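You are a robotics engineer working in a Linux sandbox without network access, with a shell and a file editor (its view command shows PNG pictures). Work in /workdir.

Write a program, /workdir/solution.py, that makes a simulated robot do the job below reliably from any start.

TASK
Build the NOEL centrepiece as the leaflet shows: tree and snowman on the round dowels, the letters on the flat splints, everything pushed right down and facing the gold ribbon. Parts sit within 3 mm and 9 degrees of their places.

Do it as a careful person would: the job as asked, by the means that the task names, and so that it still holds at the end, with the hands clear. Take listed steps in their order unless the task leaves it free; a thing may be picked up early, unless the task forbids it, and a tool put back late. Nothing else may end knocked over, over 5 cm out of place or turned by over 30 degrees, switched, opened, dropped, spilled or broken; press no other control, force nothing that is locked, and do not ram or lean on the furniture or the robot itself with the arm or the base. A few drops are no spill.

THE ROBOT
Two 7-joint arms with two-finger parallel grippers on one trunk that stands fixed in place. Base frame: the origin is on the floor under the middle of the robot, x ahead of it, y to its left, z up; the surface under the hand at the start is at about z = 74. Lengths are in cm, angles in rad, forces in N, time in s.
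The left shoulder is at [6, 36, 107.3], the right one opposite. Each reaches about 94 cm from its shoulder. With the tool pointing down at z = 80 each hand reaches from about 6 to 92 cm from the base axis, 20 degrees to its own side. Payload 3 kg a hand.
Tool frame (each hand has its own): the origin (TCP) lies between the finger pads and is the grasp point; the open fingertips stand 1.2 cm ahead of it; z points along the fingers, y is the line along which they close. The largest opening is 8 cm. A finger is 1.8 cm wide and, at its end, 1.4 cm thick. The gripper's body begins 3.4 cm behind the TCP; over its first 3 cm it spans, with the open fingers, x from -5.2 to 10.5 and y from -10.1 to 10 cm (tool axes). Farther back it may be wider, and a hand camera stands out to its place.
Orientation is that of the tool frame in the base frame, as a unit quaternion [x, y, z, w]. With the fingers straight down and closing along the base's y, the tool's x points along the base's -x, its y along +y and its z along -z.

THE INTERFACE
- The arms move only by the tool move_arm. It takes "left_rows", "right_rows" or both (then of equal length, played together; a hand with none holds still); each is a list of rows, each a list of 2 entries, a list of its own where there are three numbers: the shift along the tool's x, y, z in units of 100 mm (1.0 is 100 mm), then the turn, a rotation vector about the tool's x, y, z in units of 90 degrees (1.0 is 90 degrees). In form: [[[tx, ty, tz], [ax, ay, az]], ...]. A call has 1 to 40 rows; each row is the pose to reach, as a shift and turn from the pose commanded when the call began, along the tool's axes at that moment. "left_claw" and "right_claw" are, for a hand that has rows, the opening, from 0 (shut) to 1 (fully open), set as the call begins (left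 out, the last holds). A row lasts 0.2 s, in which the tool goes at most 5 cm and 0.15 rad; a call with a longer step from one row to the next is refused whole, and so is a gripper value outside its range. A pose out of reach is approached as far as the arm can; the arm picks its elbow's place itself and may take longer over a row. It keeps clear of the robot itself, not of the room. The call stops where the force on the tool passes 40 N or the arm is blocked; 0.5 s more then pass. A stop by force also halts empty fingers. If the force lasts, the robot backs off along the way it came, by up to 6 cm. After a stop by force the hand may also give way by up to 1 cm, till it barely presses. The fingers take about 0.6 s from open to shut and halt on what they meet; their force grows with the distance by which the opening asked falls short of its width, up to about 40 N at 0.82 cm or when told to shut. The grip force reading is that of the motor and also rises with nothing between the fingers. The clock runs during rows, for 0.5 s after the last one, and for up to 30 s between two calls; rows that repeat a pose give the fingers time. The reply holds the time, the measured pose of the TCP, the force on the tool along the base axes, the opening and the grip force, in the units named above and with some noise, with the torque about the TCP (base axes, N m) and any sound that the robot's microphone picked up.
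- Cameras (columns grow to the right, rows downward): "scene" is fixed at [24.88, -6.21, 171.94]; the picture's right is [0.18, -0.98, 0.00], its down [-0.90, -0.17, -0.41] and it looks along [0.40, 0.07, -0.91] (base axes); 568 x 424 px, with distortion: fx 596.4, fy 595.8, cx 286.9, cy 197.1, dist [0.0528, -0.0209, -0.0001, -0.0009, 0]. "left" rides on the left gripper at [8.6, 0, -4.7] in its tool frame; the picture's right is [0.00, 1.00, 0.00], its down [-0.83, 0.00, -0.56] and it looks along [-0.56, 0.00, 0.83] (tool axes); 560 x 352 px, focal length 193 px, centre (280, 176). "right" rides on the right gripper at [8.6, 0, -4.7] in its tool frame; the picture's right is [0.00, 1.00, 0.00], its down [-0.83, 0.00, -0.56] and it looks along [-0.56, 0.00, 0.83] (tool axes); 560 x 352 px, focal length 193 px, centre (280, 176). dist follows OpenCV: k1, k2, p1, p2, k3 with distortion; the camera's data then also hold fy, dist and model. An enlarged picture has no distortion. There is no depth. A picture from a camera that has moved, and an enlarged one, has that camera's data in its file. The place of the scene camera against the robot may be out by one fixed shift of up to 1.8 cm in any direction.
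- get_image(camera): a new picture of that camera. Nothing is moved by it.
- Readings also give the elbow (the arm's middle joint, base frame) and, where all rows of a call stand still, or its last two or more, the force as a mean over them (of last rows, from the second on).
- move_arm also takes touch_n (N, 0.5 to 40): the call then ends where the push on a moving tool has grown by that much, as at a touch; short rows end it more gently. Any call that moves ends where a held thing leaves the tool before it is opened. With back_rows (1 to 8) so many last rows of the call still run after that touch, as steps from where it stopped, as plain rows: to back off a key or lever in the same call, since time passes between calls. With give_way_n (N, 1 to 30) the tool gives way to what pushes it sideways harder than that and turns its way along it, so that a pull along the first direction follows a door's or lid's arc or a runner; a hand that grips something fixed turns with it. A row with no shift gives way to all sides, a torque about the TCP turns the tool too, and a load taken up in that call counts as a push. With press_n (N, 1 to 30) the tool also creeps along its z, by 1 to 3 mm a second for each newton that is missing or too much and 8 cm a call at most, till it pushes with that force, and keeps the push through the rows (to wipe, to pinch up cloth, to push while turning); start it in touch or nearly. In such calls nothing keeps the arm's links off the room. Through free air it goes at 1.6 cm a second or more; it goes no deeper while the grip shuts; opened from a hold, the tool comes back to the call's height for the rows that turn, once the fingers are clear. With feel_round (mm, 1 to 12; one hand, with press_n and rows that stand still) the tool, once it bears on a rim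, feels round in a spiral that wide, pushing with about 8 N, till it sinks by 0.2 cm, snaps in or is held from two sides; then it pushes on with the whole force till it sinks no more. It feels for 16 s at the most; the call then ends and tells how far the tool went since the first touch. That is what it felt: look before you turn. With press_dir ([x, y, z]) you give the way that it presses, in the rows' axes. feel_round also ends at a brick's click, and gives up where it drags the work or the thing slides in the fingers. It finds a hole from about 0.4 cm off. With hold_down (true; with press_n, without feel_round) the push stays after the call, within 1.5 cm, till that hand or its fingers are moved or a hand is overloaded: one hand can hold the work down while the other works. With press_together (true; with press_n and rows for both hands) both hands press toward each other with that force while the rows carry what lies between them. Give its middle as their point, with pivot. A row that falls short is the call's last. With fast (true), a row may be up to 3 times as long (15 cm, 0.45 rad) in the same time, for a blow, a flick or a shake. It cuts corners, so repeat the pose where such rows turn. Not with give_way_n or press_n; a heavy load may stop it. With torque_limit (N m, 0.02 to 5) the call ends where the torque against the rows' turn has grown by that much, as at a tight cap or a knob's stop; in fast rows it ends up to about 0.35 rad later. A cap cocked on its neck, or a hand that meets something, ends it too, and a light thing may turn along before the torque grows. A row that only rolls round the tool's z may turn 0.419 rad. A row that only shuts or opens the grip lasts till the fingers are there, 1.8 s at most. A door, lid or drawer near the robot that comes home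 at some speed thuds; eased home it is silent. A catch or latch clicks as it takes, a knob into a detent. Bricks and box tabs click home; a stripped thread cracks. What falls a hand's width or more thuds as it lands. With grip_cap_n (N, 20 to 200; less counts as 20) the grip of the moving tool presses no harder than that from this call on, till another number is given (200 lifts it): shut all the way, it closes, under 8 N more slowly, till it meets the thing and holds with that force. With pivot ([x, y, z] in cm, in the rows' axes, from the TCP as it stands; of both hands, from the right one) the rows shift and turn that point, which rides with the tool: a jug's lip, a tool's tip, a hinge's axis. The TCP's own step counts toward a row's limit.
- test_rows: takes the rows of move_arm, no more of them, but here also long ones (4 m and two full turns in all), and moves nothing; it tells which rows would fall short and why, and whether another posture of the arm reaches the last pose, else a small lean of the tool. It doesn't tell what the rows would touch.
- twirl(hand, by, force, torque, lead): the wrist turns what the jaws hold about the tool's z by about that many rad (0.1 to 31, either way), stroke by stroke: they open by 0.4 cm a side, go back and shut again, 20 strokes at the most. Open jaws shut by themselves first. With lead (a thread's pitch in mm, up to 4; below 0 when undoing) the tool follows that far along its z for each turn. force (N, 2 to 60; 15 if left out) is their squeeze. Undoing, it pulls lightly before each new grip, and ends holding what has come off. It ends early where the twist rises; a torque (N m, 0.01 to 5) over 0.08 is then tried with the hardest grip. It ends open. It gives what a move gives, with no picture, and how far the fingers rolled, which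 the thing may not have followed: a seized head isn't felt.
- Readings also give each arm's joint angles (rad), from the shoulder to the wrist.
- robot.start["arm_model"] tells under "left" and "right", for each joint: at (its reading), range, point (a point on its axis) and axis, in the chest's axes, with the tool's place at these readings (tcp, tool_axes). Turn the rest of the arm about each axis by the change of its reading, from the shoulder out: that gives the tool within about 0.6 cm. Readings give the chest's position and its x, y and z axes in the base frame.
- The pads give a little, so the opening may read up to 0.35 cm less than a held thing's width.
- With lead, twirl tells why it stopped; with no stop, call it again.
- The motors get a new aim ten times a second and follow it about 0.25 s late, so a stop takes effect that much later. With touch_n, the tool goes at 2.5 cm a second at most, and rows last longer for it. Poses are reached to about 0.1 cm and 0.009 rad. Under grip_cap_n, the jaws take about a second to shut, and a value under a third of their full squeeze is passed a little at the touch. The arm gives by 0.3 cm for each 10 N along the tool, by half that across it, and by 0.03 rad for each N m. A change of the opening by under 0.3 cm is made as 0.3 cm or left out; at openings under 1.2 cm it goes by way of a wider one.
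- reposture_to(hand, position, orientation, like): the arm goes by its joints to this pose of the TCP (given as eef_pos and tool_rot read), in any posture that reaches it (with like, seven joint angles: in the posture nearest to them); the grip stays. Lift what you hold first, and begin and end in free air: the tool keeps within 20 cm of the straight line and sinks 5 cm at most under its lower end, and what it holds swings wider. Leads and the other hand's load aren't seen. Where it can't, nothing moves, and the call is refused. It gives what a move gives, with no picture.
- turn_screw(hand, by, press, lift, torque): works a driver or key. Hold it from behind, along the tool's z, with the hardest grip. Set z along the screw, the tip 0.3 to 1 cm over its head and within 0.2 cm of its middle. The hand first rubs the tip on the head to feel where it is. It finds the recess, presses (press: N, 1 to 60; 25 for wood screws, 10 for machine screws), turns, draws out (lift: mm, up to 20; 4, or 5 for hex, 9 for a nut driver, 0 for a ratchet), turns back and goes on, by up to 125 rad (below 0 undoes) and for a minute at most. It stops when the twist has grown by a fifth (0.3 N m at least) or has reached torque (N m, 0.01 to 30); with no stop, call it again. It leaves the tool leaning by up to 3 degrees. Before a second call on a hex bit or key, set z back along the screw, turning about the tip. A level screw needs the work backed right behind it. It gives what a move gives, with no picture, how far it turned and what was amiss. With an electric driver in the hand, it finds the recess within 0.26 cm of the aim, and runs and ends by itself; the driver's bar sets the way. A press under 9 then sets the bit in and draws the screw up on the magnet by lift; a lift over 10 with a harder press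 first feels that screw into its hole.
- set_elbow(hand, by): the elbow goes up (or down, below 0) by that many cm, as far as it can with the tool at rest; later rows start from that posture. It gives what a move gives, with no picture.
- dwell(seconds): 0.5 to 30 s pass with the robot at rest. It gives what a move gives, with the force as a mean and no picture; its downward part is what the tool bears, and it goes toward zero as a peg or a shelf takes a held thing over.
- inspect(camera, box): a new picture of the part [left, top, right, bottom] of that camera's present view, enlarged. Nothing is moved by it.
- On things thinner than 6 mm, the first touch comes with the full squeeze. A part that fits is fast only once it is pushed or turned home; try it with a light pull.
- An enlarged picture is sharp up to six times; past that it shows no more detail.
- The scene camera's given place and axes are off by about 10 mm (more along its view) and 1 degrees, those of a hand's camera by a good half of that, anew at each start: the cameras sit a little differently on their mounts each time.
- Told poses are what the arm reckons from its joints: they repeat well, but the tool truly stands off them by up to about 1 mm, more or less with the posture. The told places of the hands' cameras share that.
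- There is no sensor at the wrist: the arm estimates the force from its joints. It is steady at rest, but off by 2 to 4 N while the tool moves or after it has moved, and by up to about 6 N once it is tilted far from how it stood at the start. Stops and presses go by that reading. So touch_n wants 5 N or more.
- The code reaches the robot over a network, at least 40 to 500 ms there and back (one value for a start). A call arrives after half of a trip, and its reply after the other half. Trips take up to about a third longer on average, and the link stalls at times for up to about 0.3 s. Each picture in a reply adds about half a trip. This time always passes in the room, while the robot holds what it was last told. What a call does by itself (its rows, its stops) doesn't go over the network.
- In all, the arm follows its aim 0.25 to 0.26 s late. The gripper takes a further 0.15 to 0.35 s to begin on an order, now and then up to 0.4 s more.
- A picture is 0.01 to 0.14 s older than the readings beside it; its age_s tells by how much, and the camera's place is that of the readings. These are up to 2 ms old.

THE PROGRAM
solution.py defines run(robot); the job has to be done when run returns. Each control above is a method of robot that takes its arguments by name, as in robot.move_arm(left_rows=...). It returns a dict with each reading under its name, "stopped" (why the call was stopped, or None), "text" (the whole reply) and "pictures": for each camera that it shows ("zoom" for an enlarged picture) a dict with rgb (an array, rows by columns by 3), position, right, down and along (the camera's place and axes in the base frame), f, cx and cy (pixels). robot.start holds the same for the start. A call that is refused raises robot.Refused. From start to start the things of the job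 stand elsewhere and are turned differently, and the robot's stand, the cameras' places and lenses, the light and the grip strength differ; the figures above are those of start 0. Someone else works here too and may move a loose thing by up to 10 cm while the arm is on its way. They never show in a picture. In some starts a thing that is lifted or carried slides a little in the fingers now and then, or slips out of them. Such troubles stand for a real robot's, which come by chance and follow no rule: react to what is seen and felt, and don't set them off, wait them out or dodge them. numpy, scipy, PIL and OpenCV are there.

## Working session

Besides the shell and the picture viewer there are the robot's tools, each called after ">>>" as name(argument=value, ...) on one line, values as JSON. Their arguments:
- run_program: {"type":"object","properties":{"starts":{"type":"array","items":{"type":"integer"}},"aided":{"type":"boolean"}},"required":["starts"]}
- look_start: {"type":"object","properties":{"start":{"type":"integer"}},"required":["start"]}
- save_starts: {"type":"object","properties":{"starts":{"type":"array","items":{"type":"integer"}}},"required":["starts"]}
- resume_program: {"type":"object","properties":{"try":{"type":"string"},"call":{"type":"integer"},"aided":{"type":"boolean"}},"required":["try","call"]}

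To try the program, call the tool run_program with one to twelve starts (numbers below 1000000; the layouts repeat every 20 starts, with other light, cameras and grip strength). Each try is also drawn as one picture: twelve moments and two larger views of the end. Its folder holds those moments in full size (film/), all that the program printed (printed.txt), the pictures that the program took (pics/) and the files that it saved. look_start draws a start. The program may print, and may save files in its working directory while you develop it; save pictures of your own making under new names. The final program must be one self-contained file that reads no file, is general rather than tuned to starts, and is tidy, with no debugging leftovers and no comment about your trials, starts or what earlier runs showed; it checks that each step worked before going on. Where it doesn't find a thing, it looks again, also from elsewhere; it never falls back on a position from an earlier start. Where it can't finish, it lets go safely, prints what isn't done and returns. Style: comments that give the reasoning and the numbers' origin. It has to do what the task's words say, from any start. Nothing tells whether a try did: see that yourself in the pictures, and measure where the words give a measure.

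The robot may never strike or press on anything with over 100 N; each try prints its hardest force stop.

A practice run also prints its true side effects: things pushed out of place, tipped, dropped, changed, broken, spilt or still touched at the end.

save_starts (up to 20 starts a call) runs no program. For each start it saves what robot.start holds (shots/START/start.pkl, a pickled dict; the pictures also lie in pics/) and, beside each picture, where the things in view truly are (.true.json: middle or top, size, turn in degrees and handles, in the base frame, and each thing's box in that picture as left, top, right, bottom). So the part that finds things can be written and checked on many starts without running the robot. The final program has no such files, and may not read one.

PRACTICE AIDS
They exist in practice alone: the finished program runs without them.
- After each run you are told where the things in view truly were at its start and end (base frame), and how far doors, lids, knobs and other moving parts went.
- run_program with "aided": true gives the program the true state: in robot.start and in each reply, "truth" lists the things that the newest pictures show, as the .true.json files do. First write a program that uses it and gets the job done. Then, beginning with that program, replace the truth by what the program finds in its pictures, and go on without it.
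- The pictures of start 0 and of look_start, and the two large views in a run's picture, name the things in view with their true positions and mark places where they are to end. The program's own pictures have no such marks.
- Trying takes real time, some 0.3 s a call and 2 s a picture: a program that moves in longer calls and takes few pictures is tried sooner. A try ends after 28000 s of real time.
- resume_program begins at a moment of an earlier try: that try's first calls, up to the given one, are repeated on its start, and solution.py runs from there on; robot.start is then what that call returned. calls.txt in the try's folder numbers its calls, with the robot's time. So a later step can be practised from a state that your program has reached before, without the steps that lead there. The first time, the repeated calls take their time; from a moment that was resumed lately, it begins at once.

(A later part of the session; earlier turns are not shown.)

```bash
cd /workdir; sed -n 1,420p dev/src/g_job.py
```

```text
# ---------------------------------------------------------------- the job

BERTH = 1.5  # what the hand and its load keep from all things on their way
HOVER = 6.0  # from here the camera shows a part with its neighbours
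TOUCH_FORCE = 8.0  # twice the error of the force reading
# Hand poses for calibration, over the plinth: x, y to the arm's side, z, yaw to that side, pitch.
# Turns about all axes tell the camera's place on the hand from the plinth's place.
CALIBRATION = ((-8, 9, 17, 0, 0), (0, 5, 17, 1.2, 0), (3, 0, 16, 0, 0.3), (-1, -9, 16, -0.2, 0),
               (-7, 0, 16, 0, -0.35), (0, -5, 17, -1.3, 0), (2, 0, 17, -2.9, 0))
# Where to aim again after a miss, along and across the pads. Along them the camera has to judge
# distance, and errs twice as much. A slot takes its splint from 0.9 mm off, or 2 mm lengthwise.
NUDGES = ((0, 0), (0.1, 0.06), (-0.1, -0.06), (0.1, -0.06), (-0.1, 0.06), (0, 0), (0.2, 0), (-0.2, 0))
MOST_STEPS = 14  # for one part


def viewpoint(target, yaw, back, height, lean=(0, 0, 0)):
    """The tool pose that has the camera so far back from and over a target."""
    tool = tool_pose((0, 0, 0), yaw, lean)
    return shifted(tool, target + turn(EZ * yaw) @ (-back, 0, height) - apply(tool, MOUNT[:3, 3]))


def around(points, margin):
    """The points, each moved out by a margin along every axis."""
    return (np.reshape(points, (-1, 1, 3)) + margin * np.vstack([np.eye(3), -np.eye(3)])).reshape(-1, 3)


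class Job:
    def __init__(self, robot):
        self.arms = []
        self.arms += [Arm(robot, name, self.arms) for name in ("left", "right")]
        self.bench, self.active = None, self.arms[0]

    # ------------------------------------------------------------ getting about

    def route(self, arm, start, goal, load, relief):
        """Up, across as low as is clear, and down."""
        points = hand_points(arm.width, load.grip.width if load else FULL_OPENING)
        if load:
            points = np.vstack([points, apply(load.pose, load.part.shape.skin)])
        path = [start, *arm.between(start, [goal], 1.0, 0.08)]
        height = BERTH + max(p[2, 3] + relief.rise(apply(p, points), BERTH) for p in path)
        return [at_height(p, max(p[2, 3], height)) for p in (start, goal)]

    def over(self, arm, goal):
        """The way from here to a goal, or to as near over it as is clear."""
        return self.route(arm, arm.aim, goal, arm.load, self.bench.relief())

    def park(self, arm):
        """Puts a hand high and out to its side, where the other arm never needs the room. A load stays over the board."""
        home = tool_pose((54, 26 * arm.side, 106) if arm.load else (38, 54 * arm.side, 122))
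        if gap(arm.aim, home)[0] > 2:
            way = self.over(arm, home) if self.bench else (at_height(arm.aim, 108), home)
            arm.attempt(*way if arm.reaches(*way) else [at_height(arm.aim, 112)])
        if arm.twist() > 0.45 or gap(arm.aim, home)[0] > 2:
            arm.untwist(home)
        if gap(arm.aim, home)[0] > 2:
            raise Mishap(f"the {arm.name} arm can't get out of the way")

    def travel(self, arm, goal, **options):
        """Goes the way over to a goal, from a fresh posture if the present one would meet a joint's stop.
        The way is never quite the planned one, so it may use half of the plan's margin to a shut elbow."""
        for _ in ("as it is", "afresh"):
            if arm.reaches(*self.over(arm, goal), least_stretch=21.75):
                return arm.move(*self.over(arm, goal), **options)
            self.park(arm)
        raise Mishap("it is out of reach")

    def call(self, arm):
        """Makes room for an arm."""
        self.active = arm
        for other in self.arms:
            if other is not arm or arm.twist() > 0.75 and not arm.load:
                self.park(other)

    # ------------------------------------------------------------ looking

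    def call_to_look(self, arm):
        """Calls an empty hand and opens it wide in free air: the fingers would hide the middle of its view."""
        self.call(arm)
        if self.bench and arm.width < FULL_OPENING - 0.5:
            arm.move(*self.over(arm, arm.aim))
            arm.move(arm.aim, opening=FULL_OPENING)

    def find_plinth(self):
        for x, y in ((36, 24), (46, 20), (30, 30)):
            for arm in self.arms:
                arm.move(at_height(arm.aim, 112), tool_pose((x, y * arm.side, 112)))
            plinth = guess_plinth([arm.picture() for arm in self.arms])
            if plinth is not None:
                yield plinth

    def calibrate(self, arm, plinth):
        """Finds the camera's mount and white from the plinth's holes. Returns the plinth's pose, or None."""
        self.call(arm)
        views, pixels = [], []
        for x, y, z, yaw, pitch in CALIBRATION:
            goal = tool_pose(plinth[:3, 3] + (x, y * arm.side, z), yaw * arm.side, EY * pitch)
            if arm.reaches(goal):
                arm.move(goal)
                views.append(arm.picture(around(apply(plinth, PLINTH.corners * (1, 1, 0)), 0.5)))
        # The plinth's outline looks the same from both ends; its holes don't.
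        flips = [(p, [match_holes(view, p) for view in views]) for p in (plinth, plinth @ pose(axes=turn(EZ * np.pi)))]
        plinth, matches = max(flips, key=lambda flip: sum(score for _, score in flip[1]))
        pixels = [holes for holes, _ in matches]
        if np.isfinite(pixels).sum() < 2 * 20:
            return None
        mount, plinth, miss = calibrate(views, pixels, plinth)
        if miss > 0.08:
            return None
        arm.mount, arm.gains = mount, white_gains(views, plinth)
        return plinth

    def nearest_arm(self, point):
        return min(self.arms, key=lambda arm: np.linalg.norm(arm.shoulder - point))

    def look_round(self, arm, target, back=14, height=30, turned=0.0, points=None):
        """Views of a place from four sides: wide ones, or enlarged to some points."""
        self.call_to_look(arm)
        views, outward = [], unit(np.cross(EZ, target - arm.shoulder))
        for yaw in (-3.0, -1.55, 0, 1.4):
            # A lean moves the wrist 7 cm from or to the shoulder, and the lens is wide enough for it.
            for lean in (0, 0.35, -0.35):
                goal = viewpoint(target, (yaw + turned) * arm.side, back, height, outward * lean)
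                way = self.over(arm, goal) if self.bench else [at_height(arm.aim, goal[2, 3]), goal]
                if arm.reaches(*way):
                    arm.move(*way)
                    views.append(arm.panorama() if points is None else arm.picture(points))
                    break
        return views

    def prepare(self):
        """Calibrates both cameras on the plinth, and finds everything else with them."""
        for guess in self.find_plinth():
            views, plinths = [], []
            for arm in self.arms:
                plinths.append(self.calibrate(arm, guess))
                if plinths[-1] is None:
                    break
                views += self.look_round(arm, apply(plinths[-1], (4, 0, BOARD_TOP)) + EY * 23 * arm.side)
            else:
                self.bench = Bench(pose(np.mean(plinths, 0)[:3, 3], plinths[0][:3, :3]))
                self.bench.find(views)
                return
        raise Mishap("the plinth was not found")

    def find_missing(self):
        """Looks for what is missing: where it was last, then all over, from new sides each time.
        Returns whether all is found."""
        bench = self.bench
        sides = [apply(bench.frame, (4, y, BOARD_TOP)) for y in (23, -23, 0)]
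        for (turned, back, height), side in itertools.product(((0, 14, 28), (0.5, 10, 22), (-0.5, 16, 34)), (None, *sides)):
            missing = [thing for thing in bench.things if thing.pose is None]
            last = [np.r_[thing.last_place[:2], sides[0][2]] for thing in missing if thing.last_place is not None]
            for target in last[:1] if side is None else [side] * bool(missing):
                bench.find(self.look_round(self.nearest_arm(target), target, back, height, turned))
        return all(thing.pose is not None for thing in bench.things)

    def circle(self, arm, part):
        """Close views of a part from four sides, low enough to show a ball's beads."""
        return self.look_round(arm, part.place(), 11, 13, points=around(apply(part.pose, part.shape.corners), 1.0))

    def study(self, part):
        """Looks at a loose part closely, and searches anew if it isn't as it seemed from afar."""
        bench, place = self.bench, part.place()
        arm = self.nearest_arm(place)
        views = self.circle(arm, part)
        if len(views) < 2:
            return
        placed, score = bench.refined(part, part.pose, views)
        if score > 1.4 * bench.SURE:
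            part.pose = bench.settled(part, placed)
            return
        views = self.look_round(arm, place, 9, 18)
        part.lose()
        bench.find(views)
        if part.pose is None:
            part.mirages.append(place)
            raise Mishap("it is not where it seemed to be")

    def views_of(self, arm, points, tool):
        """Close views of points from both sides of a tool pose, and from more nearly above. The arm
        keeps its posture, so its small errors are the same in these views as in the work that follows."""
        views = []
        for x, y in ((0, 4), (-6, 0), (0, -4)):
            way = self.over(arm, shifted(tool, (tool[:3, :2] @ (x, y)) * (1, 1, 0)))
            if arm.reaches(*way):
                arm.move(*way)
                views.append(arm.picture(points))
        return views

    def in_hand(self, arm, rises=(0,)):
        """The pose of the held part in the tool frame. It may have ridden up by one of the rises,
        or else have sunk by its weight, or have slid or turned between the pads."""
        part, grip, last = arm.load
        if not arm.holds():
            raise Mishap("it is not in the hand")
        view = arm.picture(around(apply(arm.measured @ last, part.shape.corners), 1.0))
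        # The pads give by 1 mm for each 10 N. A rigid part gets the same leeway in its width as
        # foam does, or the blur of its edges would pass for a change of distance.
        squash = min((arm.width + 0.01 * arm.squeeze) / grip.width, 1) if part.foam else 1
        pads = pose(EZ * PAD_MIDDLE)
        turns = [EY * 0, EY * 0.2, EY * -0.2] + [EZ * 0.25, EZ * -0.25] * (part.shape.paint == "white")
        guesses = [shifted(view.tool @ last, EZ * rise) for rise in (*rises, -0.5, -1)]
        if part.shape is not SPLINT:  # that is so thin that it looks the same anywhere along the line of sight
            guesses += [view.tool @ pads @ pose((x, 0, z), turn(turned)) @ inverse(pads) @ last
                        for turned, x, z in itertools.product(turns, (0, 0.6, -0.6), (0, 0.6, -0.6, 1.2, -1.2))]
        held, best, full = last, 0, None
        for count, guess in enumerate(guesses, 1):
            placed, score, seen = self.bench.fit(
                part, guess, [view], spread=(0.15, 0.08, 0.12, 0.02, 0.06, 0.05), axes=view.tool[:3, :3],
                pivot=apply(inverse(last), EZ * PAD_MIDDLE), squash=(squash, 0.04), slack=1e-3)
            full = full or seen
            if full < 2.5 * part.shape.radius:  # its neighbours hide it
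                break
            # A pose that hides the part behind the fingers has few edges to get wrong.
            merit = score * min(1.2 * seen / full, 1) - 0.06 * (count > len(rises))
            if merit > best + 0.01:
                held, best = inverse(view.tool) @ placed, merit
            if count >= len(rises) and best > (0.88 if part.shape.paint in ("red", "wood") else 0.72):
                break
        else:
            if best < 0.3:
                raise Mishap("it can't be made out in the hand")
        distance, angle = gap(held, last)
        if distance > 0.3 or angle > 0.1:
            arm.load = Load(part, grip, held)
        # The squash draws a slot that is off the middle of the grip towards it.
        return pose(held[:3, 3] * (1, squash, 1), held[:3, :3])

    def sight(self, arm, part, hover):
        """Where a part's hole opens, or its peg ends, as this hand sees it."""
        bench, peg = self.bench, part.peg
        mouth = apply(bench.frame, part.seat + EZ * part.depth)
        views = self.views_of(arm, around(mouth, 2.5 if peg else 1.5), hover)
        if peg:
            placed, score, seen = bench.fit(peg, peg.pose, views, spread=(0.3, 0.3, 0.1, 0.03, 0.03, 0.05),
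                                            pivot=EZ * peg.height, slack=0.02)
            if seen > 1 and score < 0.3:
                peg.lose()
                peg.done = False
                raise Mishap(f"{peg.name} is not in its place")
            peg.pose = placed
            return apply(placed, EZ * peg.height)
        seen = [hole_near(view, mouth) for view in views]
        return np.mean([point for point in seen if point is not None] or [mouth], 0)

    def examine(self, part):
        """Looks at a part on its seat from the front. It is done if it sits as it should."""
        bench, guess = self.bench, part.pose
        for arm, yaw in itertools.product(sorted(self.arms, key=lambda arm: arm is not self.active), (0, 0.6, -0.6)):
            self.call_to_look(arm)
            views = self.views_of(arm, around(apply(guess, part.shape.corners), 1.0), viewpoint(part.place(), yaw, 11, 13))
            if len(views) > 1:
                break
        fits = [bench.fit(part, shifted(guess, EZ * z), views, spread=(0.25, 0.25, 0.3, 0.05, 0.05, 0.15), slack=0.02)
                for z in np.arange(0, part.slide + 1.1, 0.5)]
        placed, score, _ = max(fits, key=lambda entry: entry[1])
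        part.done = False
        placed, closer = bench.refined(part, placed, views + (self.circle(arm, part) if part.ball else []))
        if max(score, closer) > 1.2 * bench.SURE:
            part.pose = placed
        else:
            part.lose()
        if part.pose is None or not bench.threaded(part):
            raise Mishap("it is not on its seat")
        faults = bench.faults(part)
        part.done = not faults
        if faults:
            print(f"{part.name}: it is " + " and ".join(faults))

    # ------------------------------------------------------------ handling

    def feasible(self, plans, limit=np.inf):
        """The best of the plans that its arm can follow all the way."""
        tried = []
        for plan in plans:
            arm, part = plan.arm, plan.part
            grasp, release = plan.start @ plan.grip.tool, shifted(plan.goal @ plan.grip.tool, EZ * plan.rise)
            if plan.cost > limit or len(tried) == 15:
                break
            if any(other is arm and gap(grasp, a)[1] + gap(release, b)[1] < 0.2 for other, a, b in tried):
                continue
            tried.append((arm, grasp, release))
            self.call(arm)
            load, hover = Load(part, plan.grip, inverse(plan.grip.tool)), shifted(release, EZ * (part.depth + 4 - plan.rise))
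            if arm.reaches(*self.over(arm, shifted(grasp, EZ * HOVER)), grasp,
                           *self.route(arm, grasp, hover, load, self.bench.relief(part)), release):
                return plan
        return None

    def detour(self, planner, limit):
        """A plan that stands a part elsewhere, from where it can be seated."""
        part = planner.part
        grasps = planner.grasps(part.pose, part.grips + (part.spares if part.fallen() else []))
        for spot in planner.free_spots():
            firsts = filter(None, (planner.plans(grasps, [goal]) for goal in planner.stood_on(spot)))
            legs = [(first, planner.to_seat(first[0].goal)) for first in firsts]
            for first, second in sorted(filter(all, legs), key=lambda leg: leg[0][0].cost + 2 * leg[1][0].cost)[:3]:
                plan = first[0].cost < limit and self.feasible(second, limit) and self.feasible(first, limit)
                if plan:
                    return plan
        return None

    def clearing(self, part, limit):
        """A plan that takes the neighbour away that hinders the fingers most."""
        options = []
        for other in self.bench.loose_near(part, 12):
            planner = Planner(self.bench, self.arms, part, other)
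            cost = next((plan.cost for plan in itertools.chain(planner.to_seat(part.pose), planner.relays())), np.inf)
            if cost <= limit:
                options.append((cost, np.linalg.norm(other.place() - part.place()), other))
        for _, distance, other in sorted(options, key=lambda option: option[:2]):
            mover = Planner(self.bench, self.arms, other)
            goals = [goal for spot in mover.free_spots(8) if np.linalg.norm(spot - part.place()) > max(distance + 3, 10)
                     for goal in mover.stood_on(spot)]
            plan = self.feasible(mover.plans(mover.grasps(other.pose, other.grips), goals), limit)
            if plan:
                return plan
        return None

    def shifting(self, planner):
        """A plan that lays a part in the open, where more grips have room. It lies as it does now,
        but for a ball: that can only be seated by its sides, so these are brought level."""
        part = planner.part
        spots, stances = [s for s in planner.free_spots() if np.linalg.norm(s - part.place()) > 5], [part.pose[:3, :3]]
        if part.ball:
            spots, stances = spots[:1], [turn(swing(down, -EZ)) for down in spiral(60) if abs(down[1]) < 0.4 and down[0] > -0.6]
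        goals = [part.shape.set_on(spot, axes) for spot in spots for stance in stances for axes in turns_about_z(stance, 8)]
        return self.feasible(planner.plans(planner.grasps(part.pose, part.grips + part.spares)[:40], goals, 1.0))

    def next_step(self, part):
        """The plan that seats a part. Where that is tight or out of reach, one that makes it much easier, or None."""
        planner = Planner(self.bench, self.arms, part)
        # A ball has to stand before it is sure which way up it is, and it won't come off without its dowel.
        plan = None if part.ball and part.fallen() else self.feasible(planner.to_seat(part.pose))
        if not plan or plan.cost > 3.2 and not part.moved:
            limit = plan.cost - 1.2 if plan else 100
            plan = (self.feasible(planner.relays(), limit) or part.stances and self.detour(planner, limit)
                    or self.clearing(part, limit) or plan or (None if part.moved else self.shifting(planner)))
        return plan

    def approach(self, plan):
        """Brings the open fingers round a part."""
        arm, part, grip, bench = plan.arm, plan.part, plan.grip, self.bench
        part.pose = plan.start
        self.call(arm)
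        self.travel(arm, shifted(part.pose @ grip.tool, EZ * HOVER), opening=plan.opening)
        # Someone may have moved things meanwhile: look before going down, and again before closing.
        wide, views = arm.picture(), [arm.picture(around(apply(part.pose, part.shape.corners), 1.5))]
        there = [bench.refit(other, [wide], False) for other in bench.loose_near(part, 14)]
        if not all([*there, bench.threaded(part) or bench.refit(part, views)]):
            raise Mishap("something has been moved")
        grasp = part.pose @ grip.tool
        # From so near, things are known twice as well as when the grip was chosen.
        if Planner(bench, [arm], part).has_room(grasp, grip, plan.opening, Relief([(part.shape, part.pose)], 0), 0.5):
            arm.move(at_height(grasp, arm.aim[2, 3]), shifted(grasp, EZ * 4))
            if not arm.attempt(grasp, step=0.5, touch_n=TOUCH_FORCE) or arm.measured[2, 3] < grasp[2, 3] + 0.2:
                return
        part.forgo(grip)
        raise Mishap("the fingers have no room")

    def take(self, plan):
        """Closes on a part, anew until the grip is steady and central: a ball may dodge the pads."""
        arm, part, grip = plan.arm, plan.part, plan.grip
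        shut = grip.shut
        for tries_left in reversed(range(5 if shut else 1)):
            if not self.bench.refit(part, [arm.picture(around(apply(part.pose, part.shape.corners), 0.8))]):
                raise Mishap("it has moved")
            shift = (part.pose @ grip.tool - arm.measured)[:3, 3] * (1, 1, 0)
            if np.linalg.norm(shift) > 0.08:
                arm.move(shifted(arm.aim, shift), step=0.3)
            # A lying stick is lower than a picture is exact: its grips stop short of it.
            if not part.stances and np.linalg.norm(apply(grip.tool, EZ * PAD_MIDDLE)[:2]) > 0.5:
                arm.attempt(arm.aim @ pose(EZ * 0.8), step=0.04, touch_n=TOUCH_FORCE)
            stood, steady = part.pose, arm.close(shut, grip.width)
            # The jaws centre the part and square it to the pads.
            slid = (inverse(arm.measured) @ stood @ grip.tool)[:3, 3] * (1, 0, 1)
            arm.load = Load(part, grip, pose(slid) @ inverse(grip.tool))
            part.lose()
            held = self.in_hand(arm) if arm.holds() or not tries_left else arm.load.pose
            # Foam yields at 2 to 3 N. Where it holds the fingers off their aim with more, they hunt later on: ask for less.
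            held_off = arm.width > shut + 0.05 and arm.squeeze > 3.4 and grip.width - shut > 0.4
            if not tries_left or steady and not held_off and arm.holds() and abs((held @ grip.tool)[0, 3]) < 0.5:
                return
            if held_off:
                shut = min(shut + 0.15 * (grip.width - grip.shut), grip.width - 0.22)
            arm.claw(plan.opening)
            part.pose, arm.load = shifted(stood, (arm.measured @ held - stood)[:3, 3] * (1, 1, 0)), None

    def pick(self, plan):
        arm = plan.arm
        self.approach(plan)
        if not plan.part.fallen() and plan.part.pose[2, 3] < self.bench.frame[2, 3] - 1:
            plan.part.origin = plan.part.pose
        self.take(plan)
        arm.move(shifted(arm.aim, EZ * 3), step=0.5, touch_n=2 * TOUCH_FORCE)
        arm.move(*self.over(arm, arm.aim))
        self.in_hand(arm)

    def present(self, giver):
        """Holds a part out for the other hand. Returns that hand's plan and where it has to grasp."""
        part, grip, _ = giver.load
        planner, back, refused = Planner(self.bench, self.arms, part), pose(EZ * -STAND_OFF), set()
        for _ in range(5):  # it may slide on the way, and the robot has its own idea of how near its hands may come
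            self.park(giver)
            held = self.in_hand(giver)
            meetings = [(tool, plan) for _, tool, plan in planner.meetings(giver, grip, held) if id(plan.grip) not in refused]
            for tool, plan in meetings[:90:3]:
                grasp = tool @ held @ plan.grip.tool
                if plan.arm.reaches(grasp @ back, grasp) and giver.reaches(*self.over(giver, tool), tool @ back):
                    break
            else:
                break
            giver.move(*self.over(giver, tool))
            seen = self.in_hand(giver)
            if not plan.arm.reaches(grasp @ back, grasp):
                refused.add(id(plan.grip))
            elif gap(seen, held)[0] < 0.25:
                return plan, giver.measured @ seen @ plan.grip.tool
        raise Mishap("the hands can't meet")
```

```bash
cd /workdir; sed -n 420,700p dev/src/g_job.py; dev/build.sh hook_log.py && echo built
```

```text
        raise Mishap("the hands can't meet")

    def hand_over(self, giver):
        """Passes the held part to the other hand, in a grip that has it upright. Returns that hand's plan."""
        plan, grasp = self.present(giver)
        taker, part = plan.arm, plan.part
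        # The full squeeze would pull foam out of the other hand, and a slight one would lose it. As far as both
        # close the same way, it is narrow from the giver's squash, and springs back more slowly than it falls.
        shut = min(plan.grip.shut or np.inf, plan.grip.width - 0.5) if part.foam else 0
        squash = 1 - (giver.width - 0.1) / giver.load.grip.width
        try:
            taker.move(grasp @ pose(EZ * -STAND_OFF), grasp @ pose(EZ * -4), opening=plan.opening)
            taker.move(grasp, step=0.5, touch_n=TOUCH_FORCE)
            taker.close(shut * (1 - squash * (giver.measured[:3, 1] @ grasp[:3, 1]) ** 2), plan.grip.width)
            if not taker.holds():
                raise Mishap("the other hand missed it")
        except Mishap:
            taker.claw(plan.opening)
            self.withdraw(taker)
            raise
        giver.claw(giver.load.grip.width + 2 * LET_GO)
        giver.load, taker.load = None, Load(part, plan.grip, inverse(plan.grip.tool))
        self.withdraw(giver)
        if part.foam and not plan.grip.shut:
            taker.close(0, plan.grip.width)
        self.call(taker)
        self.park(taker)
        self.in_hand(taker)
        return plan

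    def withdraw(self, arm):
        """Takes an empty hand back along its fingers, and out of the way."""
        arm.attempt(arm.aim @ pose(EZ * -3), step=0.8)
        arm.attempt(arm.aim @ pose(EZ * (3 - STAND_OFF)))
        self.park(arm)

    def let_go(self, arm, placed):
        part, grip, _ = arm.load
        arm.claw(grip.width + 2 * LET_GO)
        part.pose, arm.load = placed, None
        arm.move(shifted(arm.aim, EZ * 3), step=0.8)

    def line_up(self, arm, entry):
        """Brings the held part just over an entry. Returns the aim for the tool, in the part's frame.
        The arm stops up to 1 mm off its aim, but by much the same all the way down: that is allowed for."""
        allowance = np.zeros(3)
        for height in (1.2, 0.65, 0.3):
            held = self.in_hand(arm) if height > 0.5 else held
            target = shifted(entry, EZ * height)
            arm.move(shifted(target, allowance) @ inverse(held), step=1.5, touch_n=TOUCH_FORCE)
            allowance += (target - arm.measured @ held)[:3, 3] * (1, 1, 0)
        return inverse(entry) @ shifted(entry, allowance) @ inverse(held)

    def sink(self, arm, goal, tool, way, least):
        """Pushes the held part down its last way to a pose. Returns whether it went at least so far. On a rim
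        it rides up in the fingers before the arm feels it, so the picture decides."""
        arm.attempt(at_height(goal @ tool, arm.aim[2, 3]), goal @ tool, step=0.12, touch_n=1.25 * TOUCH_FORCE)
        placed = arm.measured @ self.in_hand(arm, (0, way / 2, way))
        x, y, z = (placed - goal)[:3, 3]
        return z < way - least and tilt_of(placed) < 0.2 and (np.hypot(x, y) < 0.3 or not arm.load.part.peg)

    def insert(self, plan):
        arm, part, grip, seat = plan.arm, plan.part, plan.grip, plan.goal
        planner, on_dowel = Planner(self.bench, [arm], part), part.peg and part.peg.shape is DOWEL
        for _ in NUDGES:
            hover = shifted(seat @ inverse(arm.load.pose), EZ * (part.depth + 4))
            along, across = NUDGES[part.aims % len(NUDGES)]
            nudge = along * np.cross(EZ, hover[:3, 1]) + across * hover[:3, 1]
            entry = pose(self.sight(arm, part, hover) + nudge * (1, 1, 0), seat[:3, :3])
            self.travel(arm, hover)
            tool = self.line_up(arm, entry)
            # A loose dowel is drawn upright by what goes onto it; a splint stays as it was seen.
            end = seat if on_dowel else at_height(entry, seat[2, 3])
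            rise = planner.release(arm, end @ tool, grip, part.slide)[1]
            if rise > part.slide + 0.3:
                raise Mishap("it has slid too far in the fingers")
            part.aims += 1
            if self.sink(arm, shifted(entry, -EZ * 0.55), tool, 0.55, 0.2):
                # Squashed foam has a narrow hole, and would jam on the peg and ride up in a light grip.
                if grip.shut and arm.width < grip.width - 0.45:
                    arm.claw(grip.width - 0.3)
                # Where the hand has room, go 1 mm past the seat: the arm's give makes that 3 N.
                last = shifted(end, EZ * (min(rise, part.slide) or -0.1))
                arm.attempt(last @ tool, step=0.25, touch_n=1.5 * TOUCH_FORCE)
                # What is not well in its hole would topple. What pinches its peg drops on as it springs back,
                # and must not be lifted off a dowel: that would come along.
                if on_dowel or self.sink(arm, last, tool, part.depth if part.peg else 1.0, 0.35):
                    return self.let_go(arm, end)
            arm.move(at_height(arm.aim, hover[2, 3]), step=1.0)
            self.in_hand(arm)
        raise Mishap("it won't go on")

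    def adjust(self, plan):
        """Turns a part that is on its peg and pushes it down, in a grip too loose to narrow its hole."""
        arm, part, grip = plan.arm, plan.part, plan.grip
        self.approach(plan)
        arm.close(grip.width - 0.35 if part.foam else 0, grip.width)
        arm.load = Load(part, grip, inverse(arm.measured) @ part.pose)
        goal = shifted(plan.goal, EZ * (plan.rise or -0.1) + (part.pose - plan.goal)[:3, 3] * (1, 1, 0)) @ inverse(arm.load.pose)
        # Turned on what lies under it, it would take that along.
        lifted = shifted(arm.aim, EZ * 0.15)
        arm.attempt(lifted, at_height(goal, lifted[2, 3]), goal, step=0.25, touch_n=1.5 * TOUCH_FORCE)
        self.let_go(arm, plan.goal)

    def put_right(self, part):
        """Adjusts a part, without lifting off what may sit on it. If there is no way,
        it stays where it is good enough; else it may have been misjudged."""
        plan = next(filter(None, map(self.feasible, Planner(self.bench, self.arms, part).strokes())), None)
        if not plan or part.steps > MOST_STEPS / 2:
            part.most_turn = MOST_TURN
        if not self.bench.faults(part):
            part.done = True
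        elif plan:
            self.adjust(plan)
        else:
            part.lose()

    def set_down(self, plan):
        arm, goal = plan.arm, shifted(plan.goal, EZ * plan.rise)
        for _ in ("across", "down"):
            self.travel(arm, goal @ inverse(arm.load.pose))
        tool = goal @ inverse(self.in_hand(arm))
        arm.move(at_height(tool, arm.aim[2, 3]), shifted(tool, EZ * 0.8), step=1.5, touch_n=TOUCH_FORCE)
        arm.attempt(tool, step=0.15, touch_n=TOUCH_FORCE)
        self.let_go(arm, plan.goal)
        plan.part.moved = True

    def drag(self, part):
        """Slides or rolls a part into the open. Returns whether there was a way. Foam clings to the ground
        as much as to the fingers, so unless it rolls it has to be pushed; the rest goes under the fingertips."""
        planner, pushed = Planner(self.bench, self.arms, part), part.foam and not part.ball
        for arm, tool, shift in itertools.islice(planner.pushes() if pushed else planner.drags(), 0, 100, 5):
            self.call(arm)
            way = self.over(arm, shifted(tool, EZ * HOVER))
            if arm.reaches(*way, tool, shifted(tool, shift)):
                arm.move(*way, opening=0)
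                views = [arm.picture(around(apply(part.pose, part.shape.corners), 1.5))]
                seen = inverse(part.pose) @ tool
                if not self.bench.refit(part, views):
                    raise Mishap("it has moved")
                tool = pose((part.pose @ seen)[:3, 3], tool[:3, :3])
                arm.move(at_height(tool, arm.aim[2, 3]), shifted(tool, EZ * 0.6), step=1.0, touch_n=TOUCH_FORCE)
                if pushed:
                    arm.attempt(tool, shifted(tool, shift), step=0.2, touch_n=TOUCH_FORCE)
                else:
                    arm.attempt(shifted(tool, EZ * -0.3), step=0.06, touch_n=TOUCH_FORCE)
                    arm.attempt(arm.aim, arm.aim, shifted(arm.aim, shift), step=0.2, press_n=TOUCH_FORCE)
                part.lose()
                part.moved = False
                arm.move(shifted(arm.aim, EZ * 3), step=0.5)
                return True
        return False

    def put_away(self, arm):
        """Puts the held part back where it stood, or stands it on a free spot, or else lays it there."""
        part, grip, held = arm.load
        planner = Planner(self.bench, [arm], part)
        spots = planner.free_spots()
        goals = [(0, part.origin, 0)] if part.origin is not None else []
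        goals += [(0.5, goal, 0) for spot in spots for goal in planner.stood_on(spot) if part.stances]
        goals += [(9, part.shape.set_on(spot, axes), 1.5) for spot in spots for axes in turns_about_z(DOWN @ held[:3, :3], 8)]
        releases = [(cost, goal, *planner.release(arm, goal @ inverse(held), grip, fall)) for cost, goal, fall in goals]
        self.call(arm)
        for plan in by_cost(Plan(cost + more, arm, part, grip, 0, None, goal, rise) for cost, goal, more, rise in releases):
            tool = shifted(plan.goal, EZ * plan.rise) @ inverse(held)
            if arm.reaches(*self.over(arm, tool), tool):
                return self.set_down(plan)
        raise Mishap("there is no place to put it")

    @staticmethod
    def give_up_load(arm):
        arm.load.part.last_place = arm.measured[:3, 3]
        arm.claw(arm.load.grip.width + 2 * LET_GO)
        arm.load = None

    def recover(self):
        """After a mishap: lifts the hands clear and frees them."""
        for arm in self.arms:
            for again in (False, True):
                if arm.load and not arm.holds():
                    self.give_up_load(arm)
                with contextlib.suppress(Mishap):
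                    arm.attempt(*self.over(arm, arm.aim))
                    if again and (arm.load or arm.twist() > 0.45):
                        self.park(arm)
                    if arm.load:
                        self.put_away(arm)
            if arm.load:
                self.give_up_load(arm)

    # ------------------------------------------------------------ the whole

    def carry_out(self, plan):
        self.pick(plan)
        if plan.goal is plan.start:
            plan = self.hand_over(plan.arm)
            if plan.part.foam:  # a squash that suits a hand-over is too deep for its hole
                return self.put_away(plan.arm)
        if gap(plan.goal, self.bench.seat(plan.part))[0] < 0.01:
            self.insert(plan)
        else:
            self.set_down(plan)

    def step(self, part):
        """Does the next thing for a part, as it stands now. The next step checks that."""
        bench = self.bench
        if not bench.threaded(part) and (part.ball or part.steps > 1):
            self.study(part)
        if bench.threaded(part):
            self.examine(part)
        if part.done:
            return
        if bench.threaded(part):
            return self.put_right(part)
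        plan = self.next_step(part)
        if not plan and part.fallen() and self.drag(part):
            return
        plan = plan or self.clearing(part, np.inf)  # more than one neighbour may have to go
        if not plan:
            raise Mishap("there is no room for a grip")
        try:
            self.carry_out(plan)
        except Mishap:
            plan.part.doubt(plan.grip)
            raise

    @contextlib.contextmanager
    def working_on(self, part):
        try:
            yield
        except Mishap as mishap:
            print(f"{part.name}: {mishap}")
            self.recover()

    def build(self, parts):
        """Works on the first part that isn't done, until all are. Returns whether they are."""
        while part := next((part for part in parts if not part.done), None):
            part.steps += 1
            with self.working_on(part):
                if part.steps > MOST_STEPS or not self.find_missing():
                    return False
                self.step(part)
        return True

    def finish(self, parts):
        """Builds parts, until a look at all of them finds nothing amiss. Returns whether it came to that.
        They sit loosely, so a push on the plinth may shake them, and turning a ball turns the one on it."""
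        for _ in range(5):
            if not self.build(parts):
                return False
            for part in (part for part in reversed(parts) if part.peg):  # each may hide those under it
                part.done, part.most_turn, part.steps = False, MOST_TURN, 0
                with self.working_on(part):
                    self.examine(part)
            if all(part.done for part in parts):
                return True
        return False

    def work(self):
        try:
            self.prepare()
            # The snowman is easier to put right before the letters stand in front of it.
            if self.finish([part for part in self.bench.parts if part.shape.paint != "red"]):
                self.finish(self.bench.parts)
            for arm in self.arms:
                self.park(arm)
        except Mishap as mishap:
            print(f"Stopped: {mishap}")
        undone = [part.name for part in self.bench.parts if not part.done] if self.bench else ["all"]
        print("Not done: " + ", ".join(undone) if undone else "The centrepiece is built.")


def run(robot):
    Job(robot).work()
built
```

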